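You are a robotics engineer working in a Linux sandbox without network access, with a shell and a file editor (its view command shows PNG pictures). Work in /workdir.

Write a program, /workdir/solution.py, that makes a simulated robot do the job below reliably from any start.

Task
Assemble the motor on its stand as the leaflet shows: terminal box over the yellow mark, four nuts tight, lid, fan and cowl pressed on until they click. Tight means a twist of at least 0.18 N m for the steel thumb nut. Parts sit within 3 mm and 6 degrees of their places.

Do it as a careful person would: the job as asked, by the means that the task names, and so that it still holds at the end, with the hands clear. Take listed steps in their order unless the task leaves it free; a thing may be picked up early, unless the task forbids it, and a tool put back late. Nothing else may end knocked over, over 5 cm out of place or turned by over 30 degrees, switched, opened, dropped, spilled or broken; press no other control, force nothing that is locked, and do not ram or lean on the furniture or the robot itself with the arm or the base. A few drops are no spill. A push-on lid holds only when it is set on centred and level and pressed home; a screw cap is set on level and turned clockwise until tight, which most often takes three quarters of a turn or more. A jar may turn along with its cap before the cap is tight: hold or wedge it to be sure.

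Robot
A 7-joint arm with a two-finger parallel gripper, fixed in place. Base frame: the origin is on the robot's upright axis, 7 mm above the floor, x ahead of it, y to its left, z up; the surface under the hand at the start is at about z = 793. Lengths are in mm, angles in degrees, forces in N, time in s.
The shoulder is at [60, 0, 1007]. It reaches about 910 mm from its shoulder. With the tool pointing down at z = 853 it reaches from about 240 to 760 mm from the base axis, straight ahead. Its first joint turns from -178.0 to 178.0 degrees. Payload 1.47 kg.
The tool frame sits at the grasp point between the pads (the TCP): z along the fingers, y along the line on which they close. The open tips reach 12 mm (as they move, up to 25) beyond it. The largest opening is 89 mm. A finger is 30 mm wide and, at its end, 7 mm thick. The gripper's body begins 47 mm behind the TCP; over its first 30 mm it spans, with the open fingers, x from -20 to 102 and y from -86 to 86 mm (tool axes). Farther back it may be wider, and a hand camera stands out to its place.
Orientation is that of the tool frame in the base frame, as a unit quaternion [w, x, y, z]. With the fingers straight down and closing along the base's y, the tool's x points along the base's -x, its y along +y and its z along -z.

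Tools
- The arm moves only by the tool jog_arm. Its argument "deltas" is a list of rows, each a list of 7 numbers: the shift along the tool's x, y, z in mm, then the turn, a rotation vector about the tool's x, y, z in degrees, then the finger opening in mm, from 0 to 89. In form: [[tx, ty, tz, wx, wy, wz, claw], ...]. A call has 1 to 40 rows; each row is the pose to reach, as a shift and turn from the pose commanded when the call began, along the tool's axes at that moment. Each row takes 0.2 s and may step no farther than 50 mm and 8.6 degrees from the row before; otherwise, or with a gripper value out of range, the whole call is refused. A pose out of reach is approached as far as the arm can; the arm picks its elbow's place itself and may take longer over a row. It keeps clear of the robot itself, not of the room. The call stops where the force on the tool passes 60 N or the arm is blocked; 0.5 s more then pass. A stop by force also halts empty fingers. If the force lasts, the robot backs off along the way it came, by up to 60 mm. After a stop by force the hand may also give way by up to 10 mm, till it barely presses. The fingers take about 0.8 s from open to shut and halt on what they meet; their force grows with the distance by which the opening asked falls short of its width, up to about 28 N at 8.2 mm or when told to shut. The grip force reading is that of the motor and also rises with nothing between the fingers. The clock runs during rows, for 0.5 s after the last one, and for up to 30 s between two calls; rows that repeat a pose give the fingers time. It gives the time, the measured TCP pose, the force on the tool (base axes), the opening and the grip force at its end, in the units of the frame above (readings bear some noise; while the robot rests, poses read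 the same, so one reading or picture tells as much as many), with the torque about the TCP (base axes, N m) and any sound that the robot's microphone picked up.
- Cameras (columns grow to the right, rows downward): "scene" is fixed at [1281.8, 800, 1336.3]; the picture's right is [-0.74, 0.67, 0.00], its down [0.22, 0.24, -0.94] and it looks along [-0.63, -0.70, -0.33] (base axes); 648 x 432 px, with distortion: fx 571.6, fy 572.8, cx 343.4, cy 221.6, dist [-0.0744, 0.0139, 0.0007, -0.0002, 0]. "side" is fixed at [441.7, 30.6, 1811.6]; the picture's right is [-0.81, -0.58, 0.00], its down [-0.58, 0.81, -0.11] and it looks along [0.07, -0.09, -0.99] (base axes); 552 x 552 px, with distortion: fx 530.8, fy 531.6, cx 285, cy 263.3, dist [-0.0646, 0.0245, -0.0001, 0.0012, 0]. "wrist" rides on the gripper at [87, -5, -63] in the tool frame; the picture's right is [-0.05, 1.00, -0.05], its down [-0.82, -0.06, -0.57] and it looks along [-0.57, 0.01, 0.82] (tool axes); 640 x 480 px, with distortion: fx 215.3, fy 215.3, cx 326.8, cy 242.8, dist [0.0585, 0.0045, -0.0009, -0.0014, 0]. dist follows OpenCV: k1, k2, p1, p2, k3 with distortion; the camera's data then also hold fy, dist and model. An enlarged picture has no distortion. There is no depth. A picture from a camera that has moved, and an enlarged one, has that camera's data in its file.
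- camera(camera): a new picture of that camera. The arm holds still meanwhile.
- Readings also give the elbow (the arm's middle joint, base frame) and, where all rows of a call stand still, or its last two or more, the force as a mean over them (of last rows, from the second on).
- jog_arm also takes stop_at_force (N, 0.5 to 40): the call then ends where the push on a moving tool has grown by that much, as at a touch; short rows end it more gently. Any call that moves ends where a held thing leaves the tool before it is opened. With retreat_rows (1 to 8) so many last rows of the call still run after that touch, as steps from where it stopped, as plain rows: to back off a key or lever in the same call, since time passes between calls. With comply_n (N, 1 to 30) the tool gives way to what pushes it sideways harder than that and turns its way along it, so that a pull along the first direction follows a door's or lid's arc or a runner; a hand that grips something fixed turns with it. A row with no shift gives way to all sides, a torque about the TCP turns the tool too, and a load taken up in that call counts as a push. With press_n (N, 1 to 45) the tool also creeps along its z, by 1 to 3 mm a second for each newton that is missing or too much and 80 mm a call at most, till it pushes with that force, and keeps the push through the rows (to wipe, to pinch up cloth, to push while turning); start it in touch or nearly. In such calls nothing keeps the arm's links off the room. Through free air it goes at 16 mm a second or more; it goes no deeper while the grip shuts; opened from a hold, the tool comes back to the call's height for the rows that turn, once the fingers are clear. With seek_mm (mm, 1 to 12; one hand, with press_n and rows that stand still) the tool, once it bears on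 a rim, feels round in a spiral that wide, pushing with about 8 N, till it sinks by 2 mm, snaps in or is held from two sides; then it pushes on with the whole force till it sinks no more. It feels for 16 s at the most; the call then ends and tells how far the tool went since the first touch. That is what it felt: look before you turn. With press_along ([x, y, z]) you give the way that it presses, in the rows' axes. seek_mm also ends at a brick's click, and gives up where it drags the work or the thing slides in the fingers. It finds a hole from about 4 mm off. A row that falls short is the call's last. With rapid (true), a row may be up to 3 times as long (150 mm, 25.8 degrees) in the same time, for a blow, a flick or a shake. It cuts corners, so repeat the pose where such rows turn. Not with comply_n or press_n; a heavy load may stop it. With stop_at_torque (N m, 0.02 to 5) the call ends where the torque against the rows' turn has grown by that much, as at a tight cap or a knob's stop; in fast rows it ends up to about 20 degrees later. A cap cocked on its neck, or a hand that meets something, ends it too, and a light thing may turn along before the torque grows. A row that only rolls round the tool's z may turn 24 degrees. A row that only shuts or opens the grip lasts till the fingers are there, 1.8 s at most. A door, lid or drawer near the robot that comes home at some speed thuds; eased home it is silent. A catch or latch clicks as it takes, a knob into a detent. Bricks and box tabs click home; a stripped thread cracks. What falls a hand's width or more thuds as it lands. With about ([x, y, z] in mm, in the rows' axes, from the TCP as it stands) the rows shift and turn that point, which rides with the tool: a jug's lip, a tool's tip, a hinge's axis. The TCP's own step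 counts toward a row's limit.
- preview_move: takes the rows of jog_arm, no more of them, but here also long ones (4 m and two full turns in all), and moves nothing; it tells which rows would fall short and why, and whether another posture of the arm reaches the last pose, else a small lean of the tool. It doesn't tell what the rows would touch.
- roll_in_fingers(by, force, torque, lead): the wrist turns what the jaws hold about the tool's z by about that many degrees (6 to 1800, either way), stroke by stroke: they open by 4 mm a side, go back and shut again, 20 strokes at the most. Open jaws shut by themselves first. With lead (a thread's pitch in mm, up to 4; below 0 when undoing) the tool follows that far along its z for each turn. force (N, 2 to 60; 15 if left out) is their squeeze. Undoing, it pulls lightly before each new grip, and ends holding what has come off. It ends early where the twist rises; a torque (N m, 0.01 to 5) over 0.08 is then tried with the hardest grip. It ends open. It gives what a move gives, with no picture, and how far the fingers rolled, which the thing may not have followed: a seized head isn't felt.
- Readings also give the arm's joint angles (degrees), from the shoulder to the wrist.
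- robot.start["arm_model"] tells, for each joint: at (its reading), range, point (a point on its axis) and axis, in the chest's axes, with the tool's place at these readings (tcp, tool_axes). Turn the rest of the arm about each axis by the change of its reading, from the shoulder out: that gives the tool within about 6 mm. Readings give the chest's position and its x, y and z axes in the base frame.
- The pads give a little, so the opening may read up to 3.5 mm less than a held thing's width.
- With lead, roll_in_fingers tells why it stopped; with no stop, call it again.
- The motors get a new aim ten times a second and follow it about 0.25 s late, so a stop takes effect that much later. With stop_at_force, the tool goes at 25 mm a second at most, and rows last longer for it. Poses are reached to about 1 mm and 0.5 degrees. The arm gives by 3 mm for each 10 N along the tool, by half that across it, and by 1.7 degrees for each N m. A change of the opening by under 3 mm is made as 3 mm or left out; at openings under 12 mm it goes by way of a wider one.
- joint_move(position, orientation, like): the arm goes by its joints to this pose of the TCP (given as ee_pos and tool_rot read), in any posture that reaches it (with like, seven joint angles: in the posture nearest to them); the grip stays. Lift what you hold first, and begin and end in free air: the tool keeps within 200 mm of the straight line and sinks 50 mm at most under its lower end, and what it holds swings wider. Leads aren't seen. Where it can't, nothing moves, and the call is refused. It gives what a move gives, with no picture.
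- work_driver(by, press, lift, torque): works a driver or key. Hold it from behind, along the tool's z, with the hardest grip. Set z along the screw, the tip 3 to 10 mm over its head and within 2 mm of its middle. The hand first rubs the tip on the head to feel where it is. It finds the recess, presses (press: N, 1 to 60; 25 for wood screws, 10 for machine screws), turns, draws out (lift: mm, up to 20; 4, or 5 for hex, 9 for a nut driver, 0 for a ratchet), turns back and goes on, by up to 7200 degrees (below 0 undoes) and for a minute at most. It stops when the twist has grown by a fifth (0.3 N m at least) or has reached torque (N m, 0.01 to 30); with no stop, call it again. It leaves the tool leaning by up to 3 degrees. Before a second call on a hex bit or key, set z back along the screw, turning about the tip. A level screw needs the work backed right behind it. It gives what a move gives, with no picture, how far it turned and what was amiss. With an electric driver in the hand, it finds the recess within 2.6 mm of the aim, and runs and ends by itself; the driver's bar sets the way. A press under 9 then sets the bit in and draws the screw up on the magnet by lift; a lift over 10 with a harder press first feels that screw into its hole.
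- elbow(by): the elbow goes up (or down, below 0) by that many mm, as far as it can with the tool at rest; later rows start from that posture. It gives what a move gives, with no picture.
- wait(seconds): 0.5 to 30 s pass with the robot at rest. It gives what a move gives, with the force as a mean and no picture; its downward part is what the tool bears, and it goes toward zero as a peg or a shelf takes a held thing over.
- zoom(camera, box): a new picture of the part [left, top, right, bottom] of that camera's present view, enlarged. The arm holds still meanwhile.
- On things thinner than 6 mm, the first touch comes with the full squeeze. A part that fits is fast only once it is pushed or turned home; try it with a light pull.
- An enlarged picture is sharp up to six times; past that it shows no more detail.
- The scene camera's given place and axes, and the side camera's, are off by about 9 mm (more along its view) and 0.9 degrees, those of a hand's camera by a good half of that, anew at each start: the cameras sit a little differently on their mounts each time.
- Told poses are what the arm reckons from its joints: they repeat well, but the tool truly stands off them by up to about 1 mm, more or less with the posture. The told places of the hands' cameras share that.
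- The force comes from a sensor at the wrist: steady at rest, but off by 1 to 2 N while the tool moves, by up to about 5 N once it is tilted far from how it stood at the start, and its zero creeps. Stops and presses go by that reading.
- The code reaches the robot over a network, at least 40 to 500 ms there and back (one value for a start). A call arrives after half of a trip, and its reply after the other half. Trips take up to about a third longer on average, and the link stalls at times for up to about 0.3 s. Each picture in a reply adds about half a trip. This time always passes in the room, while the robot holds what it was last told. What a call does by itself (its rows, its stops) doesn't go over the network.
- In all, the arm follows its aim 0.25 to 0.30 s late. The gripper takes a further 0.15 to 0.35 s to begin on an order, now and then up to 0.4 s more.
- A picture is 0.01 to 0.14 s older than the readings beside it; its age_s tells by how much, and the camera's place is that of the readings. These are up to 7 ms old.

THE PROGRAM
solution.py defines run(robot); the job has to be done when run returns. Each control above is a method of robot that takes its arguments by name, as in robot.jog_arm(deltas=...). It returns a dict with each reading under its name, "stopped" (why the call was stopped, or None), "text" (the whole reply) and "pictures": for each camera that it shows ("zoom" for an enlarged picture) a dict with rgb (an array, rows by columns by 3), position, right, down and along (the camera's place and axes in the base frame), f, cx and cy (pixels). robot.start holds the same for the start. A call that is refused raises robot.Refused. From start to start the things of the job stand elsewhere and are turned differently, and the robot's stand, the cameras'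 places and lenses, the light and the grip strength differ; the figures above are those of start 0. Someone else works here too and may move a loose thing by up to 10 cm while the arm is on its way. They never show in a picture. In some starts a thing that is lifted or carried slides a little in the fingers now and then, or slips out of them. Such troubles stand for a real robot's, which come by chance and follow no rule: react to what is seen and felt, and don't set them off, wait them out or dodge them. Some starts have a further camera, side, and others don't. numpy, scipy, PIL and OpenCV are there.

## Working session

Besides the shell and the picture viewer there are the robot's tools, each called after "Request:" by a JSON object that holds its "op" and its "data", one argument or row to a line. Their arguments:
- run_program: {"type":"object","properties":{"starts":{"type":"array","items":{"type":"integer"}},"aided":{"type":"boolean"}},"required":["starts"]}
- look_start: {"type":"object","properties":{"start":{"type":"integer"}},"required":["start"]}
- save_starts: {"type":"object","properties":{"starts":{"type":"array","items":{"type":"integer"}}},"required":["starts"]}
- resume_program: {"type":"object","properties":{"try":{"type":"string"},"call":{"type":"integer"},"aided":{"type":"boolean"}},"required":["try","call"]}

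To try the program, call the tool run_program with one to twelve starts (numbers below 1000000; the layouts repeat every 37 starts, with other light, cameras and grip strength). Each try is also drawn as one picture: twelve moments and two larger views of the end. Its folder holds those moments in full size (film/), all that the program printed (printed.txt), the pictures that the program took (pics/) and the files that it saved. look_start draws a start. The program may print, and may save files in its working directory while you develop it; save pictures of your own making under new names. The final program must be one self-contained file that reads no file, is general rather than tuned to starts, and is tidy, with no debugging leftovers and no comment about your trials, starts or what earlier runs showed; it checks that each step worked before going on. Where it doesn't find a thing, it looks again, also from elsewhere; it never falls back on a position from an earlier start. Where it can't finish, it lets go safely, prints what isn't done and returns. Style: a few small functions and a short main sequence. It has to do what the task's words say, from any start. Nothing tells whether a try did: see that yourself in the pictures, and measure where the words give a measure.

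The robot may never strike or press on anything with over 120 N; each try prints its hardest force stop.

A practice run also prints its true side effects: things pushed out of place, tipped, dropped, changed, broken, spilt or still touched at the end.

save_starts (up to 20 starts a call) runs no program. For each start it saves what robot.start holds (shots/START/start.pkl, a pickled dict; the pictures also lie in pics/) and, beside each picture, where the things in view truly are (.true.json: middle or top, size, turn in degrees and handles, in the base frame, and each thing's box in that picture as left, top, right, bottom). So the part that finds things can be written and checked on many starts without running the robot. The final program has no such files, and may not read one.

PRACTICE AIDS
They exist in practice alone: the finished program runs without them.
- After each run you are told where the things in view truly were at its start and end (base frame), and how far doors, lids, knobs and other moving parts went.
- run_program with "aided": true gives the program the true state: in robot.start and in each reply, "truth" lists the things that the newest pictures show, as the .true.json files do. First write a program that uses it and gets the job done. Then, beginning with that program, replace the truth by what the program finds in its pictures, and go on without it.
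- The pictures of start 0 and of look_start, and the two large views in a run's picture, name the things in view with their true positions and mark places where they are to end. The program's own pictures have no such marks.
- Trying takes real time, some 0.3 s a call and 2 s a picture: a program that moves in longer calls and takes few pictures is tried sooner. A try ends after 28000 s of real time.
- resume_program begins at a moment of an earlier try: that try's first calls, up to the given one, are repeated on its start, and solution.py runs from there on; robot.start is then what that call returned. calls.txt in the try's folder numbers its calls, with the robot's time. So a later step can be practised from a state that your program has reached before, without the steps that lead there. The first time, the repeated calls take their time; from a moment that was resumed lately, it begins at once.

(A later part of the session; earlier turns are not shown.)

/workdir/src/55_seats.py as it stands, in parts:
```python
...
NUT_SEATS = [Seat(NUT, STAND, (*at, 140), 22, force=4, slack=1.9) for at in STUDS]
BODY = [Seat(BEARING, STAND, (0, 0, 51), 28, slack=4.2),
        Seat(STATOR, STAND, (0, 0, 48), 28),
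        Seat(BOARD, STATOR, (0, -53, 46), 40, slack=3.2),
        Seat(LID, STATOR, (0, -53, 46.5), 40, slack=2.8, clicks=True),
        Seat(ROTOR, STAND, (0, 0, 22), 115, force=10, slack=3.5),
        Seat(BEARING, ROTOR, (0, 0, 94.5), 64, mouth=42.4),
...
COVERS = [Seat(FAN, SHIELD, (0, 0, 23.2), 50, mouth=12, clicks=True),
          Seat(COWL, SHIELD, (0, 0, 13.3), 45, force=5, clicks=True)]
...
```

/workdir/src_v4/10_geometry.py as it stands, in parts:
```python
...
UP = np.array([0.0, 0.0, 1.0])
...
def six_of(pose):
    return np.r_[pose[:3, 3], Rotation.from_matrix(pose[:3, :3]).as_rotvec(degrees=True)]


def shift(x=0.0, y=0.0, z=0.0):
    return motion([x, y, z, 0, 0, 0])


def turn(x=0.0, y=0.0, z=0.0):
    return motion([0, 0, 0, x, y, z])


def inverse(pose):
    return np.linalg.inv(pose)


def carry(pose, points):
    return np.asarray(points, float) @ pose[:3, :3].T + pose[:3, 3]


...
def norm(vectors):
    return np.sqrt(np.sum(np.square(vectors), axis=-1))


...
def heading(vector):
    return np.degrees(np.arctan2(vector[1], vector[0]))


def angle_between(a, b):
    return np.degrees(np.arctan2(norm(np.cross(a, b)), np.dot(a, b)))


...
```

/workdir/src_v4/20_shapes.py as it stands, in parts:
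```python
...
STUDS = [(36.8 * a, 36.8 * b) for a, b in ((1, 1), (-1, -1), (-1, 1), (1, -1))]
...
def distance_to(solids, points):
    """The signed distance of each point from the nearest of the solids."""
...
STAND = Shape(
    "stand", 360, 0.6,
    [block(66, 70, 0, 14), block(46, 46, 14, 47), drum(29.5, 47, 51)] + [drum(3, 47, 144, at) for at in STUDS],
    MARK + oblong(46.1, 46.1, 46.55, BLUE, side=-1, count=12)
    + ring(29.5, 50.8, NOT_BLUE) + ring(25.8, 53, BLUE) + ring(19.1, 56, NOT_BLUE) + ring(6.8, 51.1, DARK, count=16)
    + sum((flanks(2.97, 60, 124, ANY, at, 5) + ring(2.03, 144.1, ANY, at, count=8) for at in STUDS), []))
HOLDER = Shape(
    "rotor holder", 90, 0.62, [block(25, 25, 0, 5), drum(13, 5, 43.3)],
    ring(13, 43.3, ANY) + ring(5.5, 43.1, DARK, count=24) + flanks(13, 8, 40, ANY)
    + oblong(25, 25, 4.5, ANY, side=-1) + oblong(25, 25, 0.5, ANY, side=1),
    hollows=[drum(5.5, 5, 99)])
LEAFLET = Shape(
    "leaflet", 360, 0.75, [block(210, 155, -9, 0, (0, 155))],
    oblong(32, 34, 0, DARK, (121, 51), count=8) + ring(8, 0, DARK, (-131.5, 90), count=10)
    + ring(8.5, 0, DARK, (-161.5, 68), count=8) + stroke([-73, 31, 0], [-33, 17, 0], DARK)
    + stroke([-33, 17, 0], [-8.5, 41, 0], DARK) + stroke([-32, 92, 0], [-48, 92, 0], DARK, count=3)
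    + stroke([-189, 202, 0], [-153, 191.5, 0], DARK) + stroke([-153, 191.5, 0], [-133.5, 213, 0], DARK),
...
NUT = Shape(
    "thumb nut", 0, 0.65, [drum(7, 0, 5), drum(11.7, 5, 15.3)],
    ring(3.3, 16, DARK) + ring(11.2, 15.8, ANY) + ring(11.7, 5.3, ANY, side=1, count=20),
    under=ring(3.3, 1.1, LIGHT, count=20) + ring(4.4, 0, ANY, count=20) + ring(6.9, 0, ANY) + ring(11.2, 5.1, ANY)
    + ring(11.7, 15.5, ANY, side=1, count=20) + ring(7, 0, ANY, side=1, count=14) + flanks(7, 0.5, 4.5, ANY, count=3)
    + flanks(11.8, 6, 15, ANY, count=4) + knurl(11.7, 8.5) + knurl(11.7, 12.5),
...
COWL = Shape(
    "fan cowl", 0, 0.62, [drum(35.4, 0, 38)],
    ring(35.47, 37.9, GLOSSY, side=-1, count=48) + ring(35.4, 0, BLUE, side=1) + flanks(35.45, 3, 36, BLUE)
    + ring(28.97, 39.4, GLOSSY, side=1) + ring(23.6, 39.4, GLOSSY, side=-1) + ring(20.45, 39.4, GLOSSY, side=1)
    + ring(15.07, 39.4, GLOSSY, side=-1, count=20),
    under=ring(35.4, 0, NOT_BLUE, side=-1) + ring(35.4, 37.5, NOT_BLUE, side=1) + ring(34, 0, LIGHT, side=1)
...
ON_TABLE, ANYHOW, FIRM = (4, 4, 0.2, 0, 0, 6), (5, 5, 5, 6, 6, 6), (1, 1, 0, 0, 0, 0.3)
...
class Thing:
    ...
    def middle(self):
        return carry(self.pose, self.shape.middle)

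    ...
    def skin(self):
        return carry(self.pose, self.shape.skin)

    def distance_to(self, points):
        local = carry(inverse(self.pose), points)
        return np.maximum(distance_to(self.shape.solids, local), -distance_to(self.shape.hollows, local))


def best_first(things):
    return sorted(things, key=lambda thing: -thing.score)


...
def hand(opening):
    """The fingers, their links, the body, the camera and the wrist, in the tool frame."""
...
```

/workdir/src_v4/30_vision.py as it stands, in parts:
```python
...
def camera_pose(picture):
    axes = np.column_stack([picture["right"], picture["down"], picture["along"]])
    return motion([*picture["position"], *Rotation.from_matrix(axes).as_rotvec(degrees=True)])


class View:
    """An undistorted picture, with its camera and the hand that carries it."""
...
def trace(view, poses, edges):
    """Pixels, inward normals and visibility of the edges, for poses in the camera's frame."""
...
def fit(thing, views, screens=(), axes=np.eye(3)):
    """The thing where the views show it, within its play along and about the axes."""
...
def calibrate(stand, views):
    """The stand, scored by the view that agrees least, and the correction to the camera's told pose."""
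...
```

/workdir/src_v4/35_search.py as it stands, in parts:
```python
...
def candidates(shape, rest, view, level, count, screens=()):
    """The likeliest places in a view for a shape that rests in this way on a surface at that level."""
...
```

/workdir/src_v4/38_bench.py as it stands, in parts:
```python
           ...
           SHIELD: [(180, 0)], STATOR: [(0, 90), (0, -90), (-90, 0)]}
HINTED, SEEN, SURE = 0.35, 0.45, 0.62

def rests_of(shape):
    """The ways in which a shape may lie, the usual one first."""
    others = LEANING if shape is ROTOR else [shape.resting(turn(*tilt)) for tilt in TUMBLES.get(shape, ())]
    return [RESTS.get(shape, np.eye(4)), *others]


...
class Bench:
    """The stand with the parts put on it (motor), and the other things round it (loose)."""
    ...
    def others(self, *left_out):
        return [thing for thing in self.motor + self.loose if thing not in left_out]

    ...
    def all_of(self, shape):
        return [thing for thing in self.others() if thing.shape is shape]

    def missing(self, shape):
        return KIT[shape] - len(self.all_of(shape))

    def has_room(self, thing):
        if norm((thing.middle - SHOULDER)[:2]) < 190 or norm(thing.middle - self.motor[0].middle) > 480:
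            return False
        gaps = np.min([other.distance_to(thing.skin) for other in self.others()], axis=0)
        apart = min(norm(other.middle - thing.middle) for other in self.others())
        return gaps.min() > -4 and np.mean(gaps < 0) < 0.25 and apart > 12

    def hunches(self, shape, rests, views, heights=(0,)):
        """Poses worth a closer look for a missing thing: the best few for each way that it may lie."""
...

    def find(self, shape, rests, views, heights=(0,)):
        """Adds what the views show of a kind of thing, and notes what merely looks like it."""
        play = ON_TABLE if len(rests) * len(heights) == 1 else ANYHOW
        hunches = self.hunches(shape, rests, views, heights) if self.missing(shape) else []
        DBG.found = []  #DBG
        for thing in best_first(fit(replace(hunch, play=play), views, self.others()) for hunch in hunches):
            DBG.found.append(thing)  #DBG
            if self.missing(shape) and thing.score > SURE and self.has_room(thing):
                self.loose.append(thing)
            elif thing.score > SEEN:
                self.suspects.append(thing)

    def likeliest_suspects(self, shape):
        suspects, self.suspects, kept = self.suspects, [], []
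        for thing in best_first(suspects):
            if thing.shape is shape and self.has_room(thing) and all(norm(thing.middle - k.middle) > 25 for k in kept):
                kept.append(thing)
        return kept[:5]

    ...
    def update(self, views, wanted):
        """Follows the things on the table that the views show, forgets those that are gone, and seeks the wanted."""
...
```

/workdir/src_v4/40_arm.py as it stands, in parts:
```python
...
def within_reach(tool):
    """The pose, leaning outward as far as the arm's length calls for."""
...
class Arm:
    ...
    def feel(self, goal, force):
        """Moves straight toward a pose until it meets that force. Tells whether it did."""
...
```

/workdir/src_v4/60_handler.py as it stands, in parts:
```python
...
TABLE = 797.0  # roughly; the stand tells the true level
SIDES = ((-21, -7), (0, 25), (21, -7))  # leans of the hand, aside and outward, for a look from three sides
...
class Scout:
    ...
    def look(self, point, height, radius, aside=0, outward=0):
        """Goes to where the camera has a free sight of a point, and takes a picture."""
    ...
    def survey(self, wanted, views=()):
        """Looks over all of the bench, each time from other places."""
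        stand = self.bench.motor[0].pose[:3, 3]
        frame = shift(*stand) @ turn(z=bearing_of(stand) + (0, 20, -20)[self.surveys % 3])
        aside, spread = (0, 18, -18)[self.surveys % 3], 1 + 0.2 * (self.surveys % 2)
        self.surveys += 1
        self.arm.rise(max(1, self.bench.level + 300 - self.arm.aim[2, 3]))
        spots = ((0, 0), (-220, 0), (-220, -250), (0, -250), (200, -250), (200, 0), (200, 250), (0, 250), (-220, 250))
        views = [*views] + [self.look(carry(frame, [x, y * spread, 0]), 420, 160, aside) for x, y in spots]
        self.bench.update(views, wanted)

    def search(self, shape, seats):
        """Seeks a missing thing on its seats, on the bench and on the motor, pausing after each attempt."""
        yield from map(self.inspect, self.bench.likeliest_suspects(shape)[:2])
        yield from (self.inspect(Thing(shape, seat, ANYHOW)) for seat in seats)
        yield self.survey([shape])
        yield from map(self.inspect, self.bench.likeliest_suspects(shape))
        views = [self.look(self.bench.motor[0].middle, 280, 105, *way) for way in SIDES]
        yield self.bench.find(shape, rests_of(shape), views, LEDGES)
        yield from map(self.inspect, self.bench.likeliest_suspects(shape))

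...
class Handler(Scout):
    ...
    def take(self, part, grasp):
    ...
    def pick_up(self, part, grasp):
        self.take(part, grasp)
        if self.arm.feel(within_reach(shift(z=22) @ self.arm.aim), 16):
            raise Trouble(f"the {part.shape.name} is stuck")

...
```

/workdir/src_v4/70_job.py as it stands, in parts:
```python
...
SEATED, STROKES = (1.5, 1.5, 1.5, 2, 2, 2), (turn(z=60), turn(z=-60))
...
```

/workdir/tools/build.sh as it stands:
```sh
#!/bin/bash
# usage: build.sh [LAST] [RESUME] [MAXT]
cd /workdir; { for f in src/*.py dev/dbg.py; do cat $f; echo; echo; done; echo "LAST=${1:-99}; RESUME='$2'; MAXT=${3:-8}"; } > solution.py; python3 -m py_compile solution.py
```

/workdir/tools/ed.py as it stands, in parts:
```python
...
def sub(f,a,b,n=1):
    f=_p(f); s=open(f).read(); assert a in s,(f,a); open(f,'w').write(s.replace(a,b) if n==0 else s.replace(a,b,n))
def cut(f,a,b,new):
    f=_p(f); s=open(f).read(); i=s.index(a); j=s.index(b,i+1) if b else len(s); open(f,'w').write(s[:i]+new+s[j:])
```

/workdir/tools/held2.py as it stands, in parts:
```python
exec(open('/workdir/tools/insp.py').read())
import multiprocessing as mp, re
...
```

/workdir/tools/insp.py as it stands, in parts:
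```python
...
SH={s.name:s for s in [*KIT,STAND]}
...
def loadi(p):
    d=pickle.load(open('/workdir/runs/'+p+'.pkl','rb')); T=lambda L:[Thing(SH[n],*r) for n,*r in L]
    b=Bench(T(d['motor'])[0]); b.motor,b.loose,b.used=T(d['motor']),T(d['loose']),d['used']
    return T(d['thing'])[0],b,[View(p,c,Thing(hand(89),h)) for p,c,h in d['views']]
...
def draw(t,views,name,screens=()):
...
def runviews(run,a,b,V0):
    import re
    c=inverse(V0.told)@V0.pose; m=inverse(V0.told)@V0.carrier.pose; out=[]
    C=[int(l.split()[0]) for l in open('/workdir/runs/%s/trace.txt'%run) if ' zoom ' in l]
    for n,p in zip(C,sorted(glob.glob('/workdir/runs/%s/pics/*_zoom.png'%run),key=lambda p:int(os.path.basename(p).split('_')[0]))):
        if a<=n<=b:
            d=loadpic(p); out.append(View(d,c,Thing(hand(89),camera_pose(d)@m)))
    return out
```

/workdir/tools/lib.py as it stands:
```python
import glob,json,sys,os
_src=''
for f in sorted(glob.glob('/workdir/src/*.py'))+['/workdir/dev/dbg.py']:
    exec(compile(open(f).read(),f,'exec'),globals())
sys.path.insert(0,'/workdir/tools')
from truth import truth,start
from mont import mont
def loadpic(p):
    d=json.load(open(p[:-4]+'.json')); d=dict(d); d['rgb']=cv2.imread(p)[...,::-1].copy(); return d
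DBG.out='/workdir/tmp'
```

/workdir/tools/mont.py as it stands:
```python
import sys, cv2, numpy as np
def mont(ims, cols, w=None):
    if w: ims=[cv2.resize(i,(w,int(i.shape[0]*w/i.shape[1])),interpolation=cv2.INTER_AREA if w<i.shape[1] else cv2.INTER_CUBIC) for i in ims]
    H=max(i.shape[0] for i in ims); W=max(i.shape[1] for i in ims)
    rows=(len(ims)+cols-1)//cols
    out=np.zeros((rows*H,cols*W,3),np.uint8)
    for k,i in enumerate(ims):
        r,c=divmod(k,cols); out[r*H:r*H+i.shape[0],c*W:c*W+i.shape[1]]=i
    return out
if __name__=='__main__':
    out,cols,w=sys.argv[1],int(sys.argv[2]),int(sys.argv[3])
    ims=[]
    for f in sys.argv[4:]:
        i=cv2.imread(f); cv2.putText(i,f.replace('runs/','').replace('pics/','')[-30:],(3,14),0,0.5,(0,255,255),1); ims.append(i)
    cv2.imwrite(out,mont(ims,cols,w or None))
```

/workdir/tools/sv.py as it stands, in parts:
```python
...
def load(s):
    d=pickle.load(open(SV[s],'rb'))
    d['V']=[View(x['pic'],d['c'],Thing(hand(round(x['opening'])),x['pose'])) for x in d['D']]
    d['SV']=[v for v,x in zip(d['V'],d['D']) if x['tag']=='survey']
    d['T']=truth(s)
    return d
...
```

```bash
cd /workdir && cat > tools/mkstate.py <<'EOF'
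exec(open('/workdir/tools/insp.py').read())
run=sys.argv[1]; done=int(sys.argv[2])
MOUNT=camera_pose(dict(position=[87,-5,-63],right=[-0.05,1,-0.05],down=[-0.82,-0.06,-0.57],along=[-0.57,0.01,0.82]))
def V(p,c=np.eye(4)):
    d=loadpic(p); return View(d,c,Thing(hand(89),camera_pose(d)@inverse(MOUNT)))
ps=sorted(glob.glob('/workdir/runs/'+run+'/pics/*_zoom.png'),key=lambda p:int(os.path.basename(p).split('_')[0]))
v=V(ps[0]); h=candidates(STAND,np.eye(4),v,TABLE,1)[0]; st=fit(replace(h,play=(5,5,12,0,0,4)),[v])
st,c=calibrate(st,[V(p) for p in ps[:6]]); print(st.pose[:3,3],heading(st.pose[:3,0]),st.score,six_of(c))
b=Bench(st); b.update([V(p,c) for p in ps[:1]+ps[6:15]],[])
print([(t.shape.name,t.middle.round()) for t in b.loose])
b.loose=[t for t in b.loose if t.shape in (LEAFLET,HOLDER)]
for seat in (BODY+NUT_SEATS+COVERS)[:done]:
    base=b.all_of(seat.base)[0].pose
    b.motor.append(Thing(seat.shape,shift(z=-5*(seat.shape is NUT))@shift(*carry(base,seat.at))@turn(z=heading(base[:3,0])),SEATED))
T=lambda L:[(t.shape.name,t.pose,t.play,t.score) for t in L]
pickle.dump(dict(motor=T(b.motor),loose=T(b.loose),used=b.used,c=c,claw=78.8,k=done+2+(done>=11)),open('/workdir/tmp/state_%s.pkl'%run,'wb'))
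EOF
time python3 tools/mkstate.py 057_start157 12
```

```text
[592.87 110.66 794.1 ] -97.2151336850596 1.0219969457509568 [-0.67  4.43 -5.95  0.01 -0.1  -0.06]
[('leaflet', array([817., 194., 794.])), ('stator', array([619., 284., 834.])), ('end shield', array([597., -39., 803.])), ('fan cowl', array([726., -56., 813.])), ('ball bearing', array([398., 385., 799.])), ('ball bearing', array([412., 112., 798.])), ('terminal box lid', array([377., 223., 806.])), ('terminal board', array([732., 316., 805.])), ('cooling fan', array([ 513., -151.,  806.])), ('rotor holder', array([712.,  20., 816.])), ('rotor', array([453., 216., 812.])), ('thumb nut', array([697., 134., 802.])), ('thumb nut', array([453., -48., 802.])), ('thumb nut', array([622., 362., 802.])), ('thumb nut', array([ 624., -133.,  802.]))]
real	1m30.598s
user	1m27.987s
sys	0m2.662s
```

```bash
cd /workdir && cat > tmp/hang.py <<'EOF'
exec(open('/workdir/tools/insp.py').read())
MOUNT=camera_pose(dict(position=[87,-5,-63],right=[-0.05,1,-0.05],down=[-0.82,-0.06,-0.57],along=[-0.57,0.01,0.82]))
d=pickle.load(open('/workdir/tmp/state_057_start157.pkl','rb')); T=lambda L:[Thing(SH[n],*r) for n,*r in L]
b=Bench(T(d['motor'])[0]); b.motor,b.loose,b.used=T(d['motor']),T(d['loose']),d['used']
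def V(n):
    p=loadpic('/workdir/runs/057_start157/pics/%03d_zoom.png'%n); return View(p,d['c'],Thing(hand(89),camera_pose(p)@inverse(MOUNT)))
views=[V(n) for n in (820,822,824)]
EOF
cat > tmp/h1.py <<'EOF'
exec(open('/workdir/tmp/hang.py').read())
for h in (75,87,100):
    hs=best_first(x for v in views for x in candidates(COWL,rests_of(COWL)[1],v,b.level+h,3,b.others()))
    for x in hs[:4]:
        f=fit(replace(x,play=ANYHOW),views,b.others())
        print(h,'hunch %.2f'%x.score,x.middle.round(),x.pose[:3,2].round(2),b.has_room(x),'-> %.2f'%f.score,f.middle.round(),f.pose[:3,2].round(2),b.has_room(f))
EOF
ls runs/057_start157/pics/82*png; time python3 tmp/h1.py
```

```text
runs/057_start157/pics/820_zoom.png
runs/057_start157/pics/822_zoom.png
runs/057_start157/pics/824_zoom.png
runs/057_start157/pics/829_zoom.png
75 hunch 0.82 [529.  98. 904.] [-0.99  0.15  0.  ] False -> 0.52 [531. 101. 906.] [-0.98  0.16 -0.07] False
75 hunch 0.72 [528.  86. 904.] [-0.96  0.27  0.  ] False -> 0.50 [531.  98. 906.] [-0.99  0.15 -0.06] False
75 hunch 0.71 [602. 170. 904.] [0.1  0.99 0.  ] True -> 0.43 [602. 169. 909.] [ 0.12  0.98 -0.13] True
75 hunch 0.70 [575.  62. 904.] [0.66 0.75 0.  ] False -> 0.22 [572.  65. 907.] [ 0.67  0.74 -0.01] False
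87 hunch 0.86 [530. 111. 916.] [-0.99  0.12  0.  ] False -> 0.45 [531. 110. 916.] [-0.99  0.09 -0.07] False
87 hunch 0.85 [528.  97. 916.] [-0.99  0.15  0.  ] False -> 0.45 [531. 109. 915.] [-0.99  0.09 -0.07] False
87 hunch 0.79 [530. 119. 916.] [-1.    0.03  0.  ] True -> 0.44 [531. 110. 915.] [-0.99  0.08 -0.08] False
87 hunch 0.69 [577.  59. 916.] [0.66 0.75 0.  ] False -> 0.19 [573.  64. 912.] [0.69 0.72 0.01] False
100 hunch 0.81 [529. 110. 929.] [-1.    0.06  0.  ] False -> 0.42 [530. 110. 926.] [-0.99  0.09 -0.08] False
100 hunch 0.80 [526.  94. 929.] [-0.99  0.15  0.  ] False -> 0.38 [528.  97. 925.] [-0.99  0.15 -0.07] False
100 hunch 0.68 [626.  81. 929.] [-0.69  0.72  0.  ] False -> 0.24 [628.  72. 930.] [-0.68  0.68 -0.29] False
100 hunch 0.67 [529. 119. 929.] [-1.    0.06  0.  ] False -> 0.44 [530. 110. 922.] [-0.99  0.09 -0.07] False
real	0m12.741s
user	0m12.640s
sys	0m0.244s
```

```bash
cd /workdir && cat > tmp/h2.py <<'EOF'
exec(open('/workdir/tmp/hang.py').read())
st=b.motor[0].pose; mid=np.array([632,62,917.]); out=heading(mid-st[:3,3]); print(out-heading(st[:3,0]),norm((mid-st[:3,3])[:2]),mid[2]-b.level)
R=[]
for tilt in (45,55,65,75,85):
    p=shift(*mid)@turn(z=out)@turn(y=tilt)@shift(*-COWL.middle)
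    f=fit(Thing(COWL,p,ANYHOW),views,b.others()); R.append(f)
    print(tilt,'%.2f'%f.score,f.middle.round(1),f.pose[:3,2].round(2),angle_between(f.pose[:3,2],UP).round(),b.has_room(f))
f=best_first(R)[0]
mont(draw(f,views,'hg',b.others()),3,500,'/workdir/tmp/m.png') if 0 else print(draw(f,views,'hg',b.others()))
print([ (o.shape.name,o.distance_to(f.skin).min().round(1)) for o in b.others()])
EOF
python3 tmp/h2.py && python3 tools/mont.py tmp/m.png 3 500 tmp/hg0.png tmp/hg1.png tmp/hg2.png
```

```text
46.01861239030172 62.435645421921556 122.90278801715044
45 0.52 [637.4  57.9 920.8] [ 0.54 -0.59  0.6 ] 53.0 True
55 0.53 [637.4  57.8 920.8] [ 0.54 -0.59  0.6 ] 53.0 True
65 0.88 [631.6  62.7 916.2] [ 0.66 -0.68  0.33] 71.0 True
75 0.82 [631.6  62.6 916. ] [ 0.66 -0.67  0.33] 70.0 True
85 0.82 [631.5  62.8 915.9] [ 0.66 -0.68  0.33] 71.0 True
['/workdir/tmp/hg0.png', '/workdir/tmp/hg1.png', '/workdir/tmp/hg2.png']
[('stand', np.float64(0.7)), ('ball bearing', np.float64(46.1)), ('stator', np.float64(12.6)), ('terminal board', np.float64(66.1)), ('terminal box lid', np.float64(55.4)), ('rotor', np.float64(27.1)), ('ball bearing', np.float64(28.0)), ('end shield', np.float64(6.0)), ('thumb nut', np.float64(1.8)), ('thumb nut', np.float64(72.1)), ('thumb nut', np.float64(30.7)), ('thumb nut', np.float64(34.2)), ('cooling fan', np.float64(3.6)), ('leaflet', np.float64(195.1)), ('rotor holder', np.float64(70.8))]
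```

View /workdir/tmp/m.png

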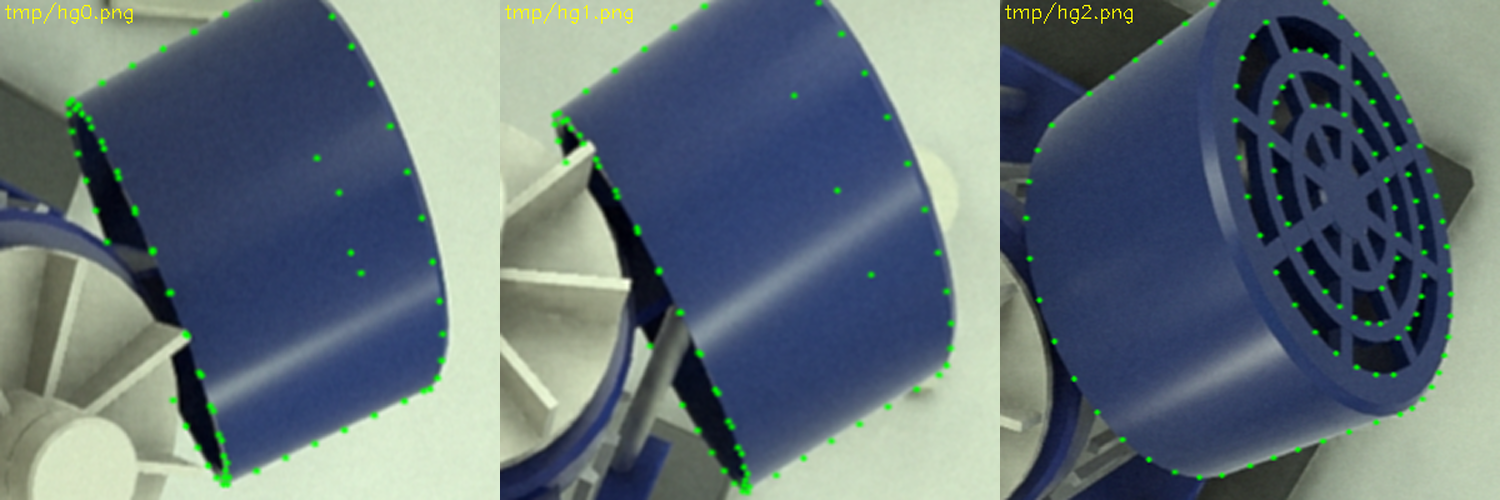

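```bash
cd /workdir && cat > tmp/slips.py <<'EOF'
import glob,re,os
for r in sorted(glob.glob('runs/0[3-5]*')):
    if not os.path.exists(r+'/log.txt'): continue
    L=open(r+'/log.txt').read().splitlines(); TR={int(l.split()[0]):l for l in open(r+'/trace.txt') if l.split()[0].isdigit()}
    took=None
    for l in L:
        m=re.match(r'\[(\d+)\] took (.*) opening',l)
        if m: took=(int(m[1]),m[2])
        m=re.match(r'\[(\d+)\] TROUBLE.*slipped out',l)
        if m and took:
            def st(n):
                while '->' not in TR.get(n,''): n-=1
                q=re.search(r'-> ([\d.]+) \[([^\]]*)\]',TR[n]); return float(q[1]),[float(x) for x in q[2].split(',')]
            (t0,p0),(t1,p1)=st(took[0]),st(int(m[1]))
            lost=sum('is to be seen' in x for x in L)
            print(r[5:],'%-17s'%took[1],'dt %.1f dz %3d dxy %3d calls %d lost %d'%(t1-t0,p1[2]-p0[2],((p1[0]-p0[0])**2+(p1[1]-p0[1])**2)**.5,int(m[1])-took[0],lost), open(r+'/printed.txt').read().strip().splitlines()[-1][:9])
EOF
python3 tmp/slips.py; ls -d runs/0[3-5]* | wc -l
```

```text
033_start12 thumb nut         dt 7.1 dz 137 dxy 261 calls 2 lost 0 steps 12 
033_start12 thumb nut         dt 4.9 dz  22 dxy  56 calls 2 lost 0 steps 12 
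033_start6 stator            dt 7.1 dz 154 dxy 145 calls 2 lost 5 steps 3 s
033_start7 stator            dt 5.3 dz 101 dxy  76 calls 2 lost 0 steps 3 s
037_start1 stator            dt 6.1 dz  29 dxy  39 calls 2 lost 0 steps 5 s
037_start1 stator            dt 6.3 dz  36 dxy  77 calls 2 lost 0 steps 5 s
037_start12 thumb nut         dt 5.6 dz  21 dxy  42 calls 2 lost 0 steps 13 
037_start17 terminal box lid  dt 5.7 dz  22 dxy  63 calls 2 lost 0 steps 16 
037_start17 rotor             dt 7.2 dz 143 dxy 124 calls 2 lost 0 steps 16 
037_start5 rotor             dt 4.7 dz  52 dxy  21 calls 2 lost 0 steps 13 
037_start5 thumb nut         dt 5.7 dz  82 dxy  27 calls 2 lost 0 steps 13 
037_start7 terminal box lid  dt 7.0 dz  84 dxy  78 calls 2 lost 0 steps 5 s
037_start7 terminal box lid  dt 8.3 dz  37 dxy 178 calls 2 lost 0 steps 5 s
044_start14 fan cowl          dt 6.7 dz 113 dxy  65 calls 2 lost 0 steps 16 
044_start16 rotor             dt 4.2 dz  34 dxy   1 calls 2 lost 0 steps 14 
044_start16 rotor             dt 4.9 dz  35 dxy   0 calls 2 lost 0 steps 14 
044_start16 end shield        dt 2.4 dz  13 dxy   0 calls 1 lost 0 steps 14 
044_start20 thumb nut         dt 2.0 dz  11 dxy   0 calls 1 lost 0 steps 16 
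044_start29 thumb nut         dt 8.9 dz  35 dxy 309 calls 2 lost 0 steps 12 
045_start21 stator            dt 3.5 dz  19 dxy   1 calls 1 lost 0 steps 16 
045_start21 cooling fan       dt 5.6 dz  96 dxy  68 calls 2 lost 0 steps 16 
045_start27 ball bearing      dt 5.9 dz  82 dxy  75 calls 2 lost 0 steps 16 
045_start7 rotor             dt 6.7 dz 157 dxy 141 calls 2 lost 0 steps 11 
045_start8 stator            dt 6.3 dz 144 dxy  93 calls 2 lost 0 steps 16 
045_start8 rotor             dt 12.3 dz  89 dxy 266 calls 6 lost 0 steps 16 
046_start15 end shield        dt 6.0 dz 126 dxy  19 calls 2 lost 0 steps 12 
046_start15 thumb nut         dt 15.2 dz 153 dxy 285 calls 3 lost 0 steps 12 
046_start23 rotor             dt 9.7 dz 111 dxy 423 calls 2 lost 0 steps 16 
046_start23 end shield        dt 5.4 dz  74 dxy  61 calls 2 lost 0 steps 16 
046_start24 ball bearing      dt 46.2 dz 153 dxy 201 calls 22 lost 0 steps 16 
046_start24 ball bearing      dt 88.5 dz 176 dxy 200 calls 44 lost 0 steps 16 
046_start33 stator            dt 7.3 dz  87 dxy  72 calls 2 lost 0 steps 16 
046_start33 end shield        dt 7.2 dz  80 dxy  25 calls 2 lost 0 steps 16 
046_start34 rotor             dt 6.1 dz  34 dxy 141 calls 2 lost 0 steps 16 
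046_start34 end shield        dt 5.4 dz  95 dxy  27 calls 2 lost 0 steps 16 
047_start39 ball bearing      dt 2.2 dz   2 dxy   1 calls 1 lost 0 steps 16 
047_start41 end shield        dt 5.9 dz  93 dxy  85 calls 2 lost 0 steps 16 
047_start43 ball bearing      dt 5.9 dz  90 dxy  66 calls 2 lost 0 steps 16 
047_start43 terminal box lid  dt 3.7 dz  19 dxy   0 calls 1 lost 0 steps 16 
047_start43 rotor             dt 5.8 dz  52 dxy   8 calls 2 lost 0 steps 16 
047_start53 rotor             dt 7.5 dz  35 dxy  99 calls 2 lost 0 steps 16 
047_start53 rotor             dt 5.3 dz  52 dxy  23 calls 2 lost 0 steps 16 
047_start66 thumb nut         dt 4.0 dz  22 dxy   0 calls 1 lost 0 steps 16 
049_start45 terminal board    dt 8.6 dz 115 dxy 146 calls 2 lost 0 steps 16 
049_start54 rotor             dt 5.2 dz  96 dxy  19 calls 2 lost 0 steps 16 
049_start54 thumb nut         dt 5.8 dz  82 dxy  24 calls 2 lost 0 steps 16 
049_start54 thumb nut         dt 11.3 dz  35 dxy  38 calls 4 lost 0 steps 16 
049_start61 stator            dt 5.8 dz  37 dxy  68 calls 2 lost 0 steps 16 
052_start115 ball bearing      dt 6.4 dz  94 dxy  34 calls 2 lost 0 steps 16 
052_start117 thumb nut         dt 6.5 dz  43 dxy  44 calls 2 lost 0 steps 16 
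052_start118 ball bearing      dt 7.9 dz 187 dxy 156 calls 2 lost 9 steps 7 s
052_start120 terminal board    dt 2.8 dz  16 dxy   0 calls 1 lost 0 steps 16 
052_start120 end shield        dt 5.4 dz 129 dxy  24 calls 2 lost 0 steps 16 
052_start120 thumb nut         dt 6.3 dz 156 dxy  16 calls 2 lost 0 steps 16 
145
```

```bash
cd /workdir && cp -r src src_v5 && cat tools/ed.py && cat > tmp/e.py <<'EOF'
exec(open('/workdir/tools/ed.py').read())
cut('38','    def find(self, shape, rests, views, heights=(0,)):','    def likeliest_suspects','''    def find(self, shape, rests, views, heights=(0,)):
        play = ON_TABLE if len(rests) * len(heights) == 1 else ANYHOW
        if self.missing(shape):
            self.weigh([replace(hunch, play=play) for hunch in self.hunches(shape, rests, views, heights)], views)

    def weigh(self, hunches, views):
        """Adds the things that the views bear out, and notes those that merely look likely."""
        DBG.found = []  #DBG
        for thing in best_first(fit(hunch, views, self.others()) for hunch in hunches):
            DBG.found.append(thing)  #DBG
            if self.missing(thing.shape) and thing.score > SURE and self.has_room(thing):
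                self.loose.append(thing)
            elif thing.score > SEEN:
                self.suspects.append(thing)

''')
sub('38','HINTED, SEEN, SURE =','''HANGING = {COWL: [turn(z=heading(at)) @ shift(62, 0, 122) @ turn(y=70) @ shift(z=-19) for at in STUDS]}  # on a nut
HINTED, SEEN, SURE =''')
sub('60','''        views = [self.look(self.bench.motor[0].middle, 280, 105, *way) for way in SIDES]
''','''        stand = self.bench.motor[0]
        views = [self.look(stand.middle, 280, 105, *way) for way in SIDES]
        yield self.bench.weigh([Thing(shape, stand.pose @ pose, ANYHOW) for pose in HANGING.get(shape, ())], views)
''')
sub('60','''        self.take(part, grasp)
        if self.arm.feel(within_reach(shift(z=22) @ self.arm.aim), 16):
''','''        """Takes a part and lifts it a little. One that hangs on the motor is drawn off it as well."""
        self.take(part, grasp)
        hangs = part.shape in HANGING and part.skin[:, 2].min() > self.bench.level + 30
        lift = shift(*22 * hangs * part.pose[:2, 2], 22)
        if self.arm.feel(within_reach(lift @ self.arm.aim), 16):
''')
EOF
python3 tmp/e.py; diff -r src_v5 src; sed -n 684,692p runs/057_start157/calls.txt; python3 -c "
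import pickle;print(pickle.load(open('/workdir/tmp/state_057_start157.pkl','rb'))['k'])"
```

```text
import glob
def _p(f): return '/workdir/'+f if '/' in f else glob.glob('/workdir/src/%s*.py'%f[:2])[0]
def sub(f,a,b,n=1):
    f=_p(f); s=open(f).read(); assert a in s,(f,a); open(f,'w').write(s.replace(a,b) if n==0 else s.replace(a,b,n))
def cut(f,a,b,new):
    f=_p(f); s=open(f).read(); i=s.index(a); j=s.index(b,i+1) if b else len(s); open(f,'w').write(s[:i]+new+s[j:])
diff -r src_v5/38_bench.py src/38_bench.py
9a10
> HANGING = {COWL: [turn(z=heading(at)) @ shift(62, 0, 122) @ turn(y=70) @ shift(z=-19) for at in STUDS]}  # on a nut
63d63
<         """Adds what the views show of a kind of thing, and notes what merely looks like it."""
65c65,69
<         hunches = self.hunches(shape, rests, views, heights) if self.missing(shape) else []
---
>         if self.missing(shape):
>             self.weigh([replace(hunch, play=play) for hunch in self.hunches(shape, rests, views, heights)], views)
> 
>     def weigh(self, hunches, views):
>         """Adds the things that the views bear out, and notes those that merely look likely."""
67c71
<         for thing in best_first(fit(replace(hunch, play=play), views, self.others()) for hunch in hunches):
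---
>         for thing in best_first(fit(hunch, views, self.others()) for hunch in hunches):
69c73
<             if self.missing(shape) and thing.score > SURE and self.has_room(thing):
---
>             if self.missing(thing.shape) and thing.score > SURE and self.has_room(thing):
diff -r src_v5/60_handler.py src/60_handler.py
121c121,123
<         views = [self.look(self.bench.motor[0].middle, 280, 105, *way) for way in SIDES]
---
>         stand = self.bench.motor[0]
>         views = [self.look(stand.middle, 280, 105, *way) for way in SIDES]
>         yield self.bench.weigh([Thing(shape, stand.pose @ pose, ANYHOW) for pose in HANGING.get(shape, ())], views)
205a208
>         """Takes a part and lifts it a little. One that hangs on the motor is drawn off it as well."""
207c210,212
<         if self.arm.feel(within_reach(shift(z=22) @ self.arm.aim), 16):
---
>         hangs = part.shape in HANGING and part.skin[:, 2].min() > self.bench.level + 30
>         lift = shift(*22 * hangs * part.pose[:2, 2], 22)
>         if self.arm.feel(within_reach(lift @ self.arm.aim), 16):
684 1558.4 s jog_arm
685 1558.5 s zoom
686 1561.9 s jog_arm
687 1566.2 s jog_arm
688 1568.0 s jog_arm
689 1569.7 s jog_arm
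690 1573.0 s jog_arm
691 1573.1 s zoom
692 1576.5 s jog_arm
15
```

```bash
cd /workdir && tools/build.sh 99 /workdir/tmp/state_057_start157.pkl 4
```

```text
(no output)
```

Request:
{"op": "resume_program", "data": {
  "try": "057_start157",
  "call": 689
}}

```text
start 157: the program ran to its end; ended at 1777 s after 97 calls; force stops 0; side effects: none; picture: runs/058_start157/film.png
truly, at the start (base frame, mm): ball bearing middle [411.0, 111.0, 799.0], turned -117.0 degrees; ball bearing middle [398.0, 385.0, 799.0], turned 76.0 degrees; stator middle [604.0, 277.0, 835.0], turned -69.0 degrees; rotor middle [458.0, 220.0, 813.0], turned 135.0 degrees; end shield middle [597.0, -40.0, 804.0], turned 158.0 degrees; terminal board middle [732.0, 315.0, 805.0], turned -35.0 degrees; steel thumb nut middle [622.0, 361.0, 803.0], turned -63.0 degrees; steel thumb nut middle [625.0, -134.0, 803.0], turned 143.0 degrees; steel thumb nut middle [696.0, 133.0, 803.0], turned 163.0 degrees; steel thumb nut middle [453.0, -49.0, 803.0], turned -42.0 degrees; terminal box lid middle [377.0, 222.0, 808.0], turned 143.0 degrees; cooling fan middle [513.0, -152.0, 807.0], turned 12.0 degrees; fan cowl middle [726.0, -56.0, 814.0], turned -5.0 degrees
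truly, at the end (base frame, mm): ball bearing middle [593.0, 111.0, 915.0], turned 177.0 degrees; ball bearing middle [593.0, 111.0, 850.0], turned 11.0 degrees; stator middle [576.0, 113.0, 883.0], turned -97.0 degrees; rotor middle [593.0, 111.0, 886.0], turned 32.0 degrees; end shield middle [594.0, 111.0, 925.0], turned 173.0 degrees; terminal board middle [540.0, 117.0, 899.0], turned -96.0 degrees; steel thumb nut middle [625.0, 69.0, 937.0], turned 25.0 degrees; steel thumb nut middle [561.0, 152.0, 937.0], turned -37.0 degrees; steel thumb nut middle [634.0, 142.0, 937.0], turned -33.0 degrees; steel thumb nut middle [552.0, 79.0, 937.0], turned 110.0 degrees; terminal box lid middle [540.0, 118.0, 902.0], turned -97.0 degrees; cooling fan middle [593.0, 111.0, 950.0], turned 52.0 degrees; fan cowl middle [594.0, 111.0, 949.0], turned 3.0 degrees; motor stand middle [593.0, 111.0, 867.0], turned -97.0 degrees; leaflet middle [915.0, 205.0, 927.0], turned -83.0 degrees
steps 16 sim 1776 real 2583
```

```bash
cd /workdir; grep -v "^\[[0-9]*\] fit" runs/058_start157/log.txt | cut -c1-190 | tail -40
```

```text
[1] STEP 15 install ['fan cowl'] sim 0 real 2317
[7] hunches 10:0.18 7:0.18 8:0.17 8:0.14 4:0.14 10:0.11 10:0.08
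[7] hunches 16:0.20 162:0.04 162:0.04
[28] bench leaflet 1.17 holder 1.18 cowl 0.98 missing []
[34] hunches 90:0.24 93:0.11
[34] hunches 90:0.07 85:-0.12 85:-0.12
[40] hunches 90:0.33 90:0.20 83:0.07
[40] hunches 90:0.33 90:0.00 90:0.00
[46] hunches 90:0.32 90:0.32 90:0.29 6:0.13 83:-0.15
[46] hunches 90:0.30 92:-0.00 92:-0.00
[49] MISS [-0.76 -1.56  0.02  0.13  0.17 -0.02]
[56] hunches 92:0.28 89:0.27 90:0.20
[56] hunches 92:0.11 88:-0.03 88:-0.03
[70] hunches 71:1.06 71:1.06 70:1.06 71:0.70 75:0.63 72:0.54 79:0.47
[70] hunches 70:1.06 111:0.52 111:0.52
[70] sits? fan cowl [ 31.55  30.79 -18.65] tilt 70.5 yaw 0.0 score 1.06
[70] PLAN seat on end shield fan cowl w 70.8 tilt -20 cost 17.7 r581 att [ 52.  23. -16.] bend 112 -> r538 att [ -7. -19. -19.] bend 38 tip 0
[76] took fan cowl opening 70.1 off [-0.43  0.11  0.45  0.16 -0.14  0.38]
[79] slid 0.72 [-0.61 -0.56  0.24 -0.42  0.27 -0.  ] opening 70.1
[80] base moved [-0.15  0.28  0.    0.    0.   -0.04]
[82] gap 0.6 [-1.   0.6  3.4] [0.95 0.22]
[85] sits? fan cowl [-0.25  1.04  0.64] tilt 0.1 yaw 0.0 score 1.10
[92]    ! jog_arm {'heard': 'snap'}
[92] pressed [-0.54 -0.07 20.22] [-0.3  0.1 -1.3] snap
[96] sits? fan cowl [-0.44  0.86 -0.43] tilt 0.5 yaw 0.0 score 0.94
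[97] END
```

View /workdir/runs/058_start157/film.png

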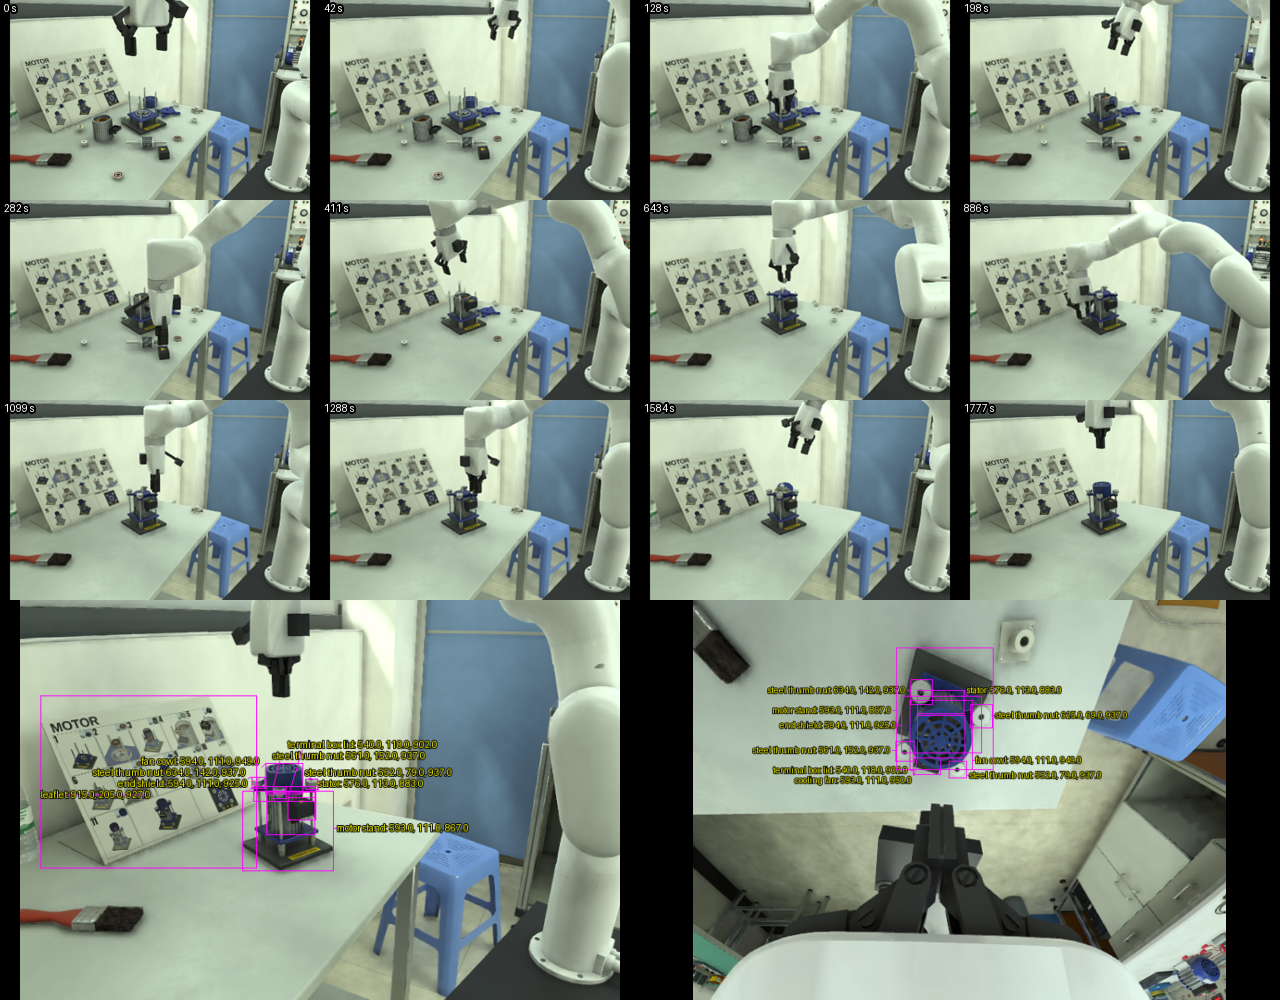

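```bash
cd /workdir && python3 tools/final.py && md5sum solution.py && wc -l solution.py && grep -c DBG solution.py; awk 'length>120' solution.py | wc -l; diff tmp/final_057.py solution.py | head -50; cp solution.py tmp/final_059.py
```

```text
1721 lines
d4cdd3f311e491d7991fa2127a250694  solution.py
1721 solution.py
0
0
647a648
> HANGING = {COWL: [turn(z=heading(at)) @ shift(62, 0, 122) @ turn(y=70) @ shift(z=-19) for at in STUDS]}  # on a nut
700d700
<         """Adds what the views show of a kind of thing, and notes what merely looks like it."""
702,704c702,708
<         hunches = self.hunches(shape, rests, views, heights) if self.missing(shape) else []
<         for thing in best_first(fit(replace(hunch, play=play), views, self.others()) for hunch in hunches):
<             if self.missing(shape) and thing.score > SURE and self.has_room(thing):
---
>         if self.missing(shape):
>             self.weigh([replace(hunch, play=play) for hunch in self.hunches(shape, rests, views, heights)], views)
> 
>     def weigh(self, hunches, views):
>         """Adds the things that the views bear out, and notes those that merely look likely."""
>         for thing in best_first(fit(hunch, views, self.others()) for hunch in hunches):
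>             if self.missing(thing.shape) and thing.score > SURE and self.has_room(thing):
1276c1280,1282
<         views = [self.look(self.bench.motor[0].middle, 280, 105, *way) for way in SIDES]
---
>         stand = self.bench.motor[0]
>         views = [self.look(stand.middle, 280, 105, *way) for way in SIDES]
>         yield self.bench.weigh([Thing(shape, stand.pose @ pose, ANYHOW) for pose in HANGING.get(shape, ())], views)
1357a1364
>         """Takes a part and lifts it a little. One that hangs on the motor is drawn off it as well."""
1359c1366,1368
<         if self.arm.feel(within_reach(shift(z=22) @ self.arm.aim), 16):
---
>         hangs = part.shape in HANGING and part.skin[:, 2].min() > self.bench.level + 30
>         lift = shift(*22 * hangs * part.pose[:2, 2], 22)
>         if self.arm.feel(within_reach(lift @ self.arm.aim), 16):
```

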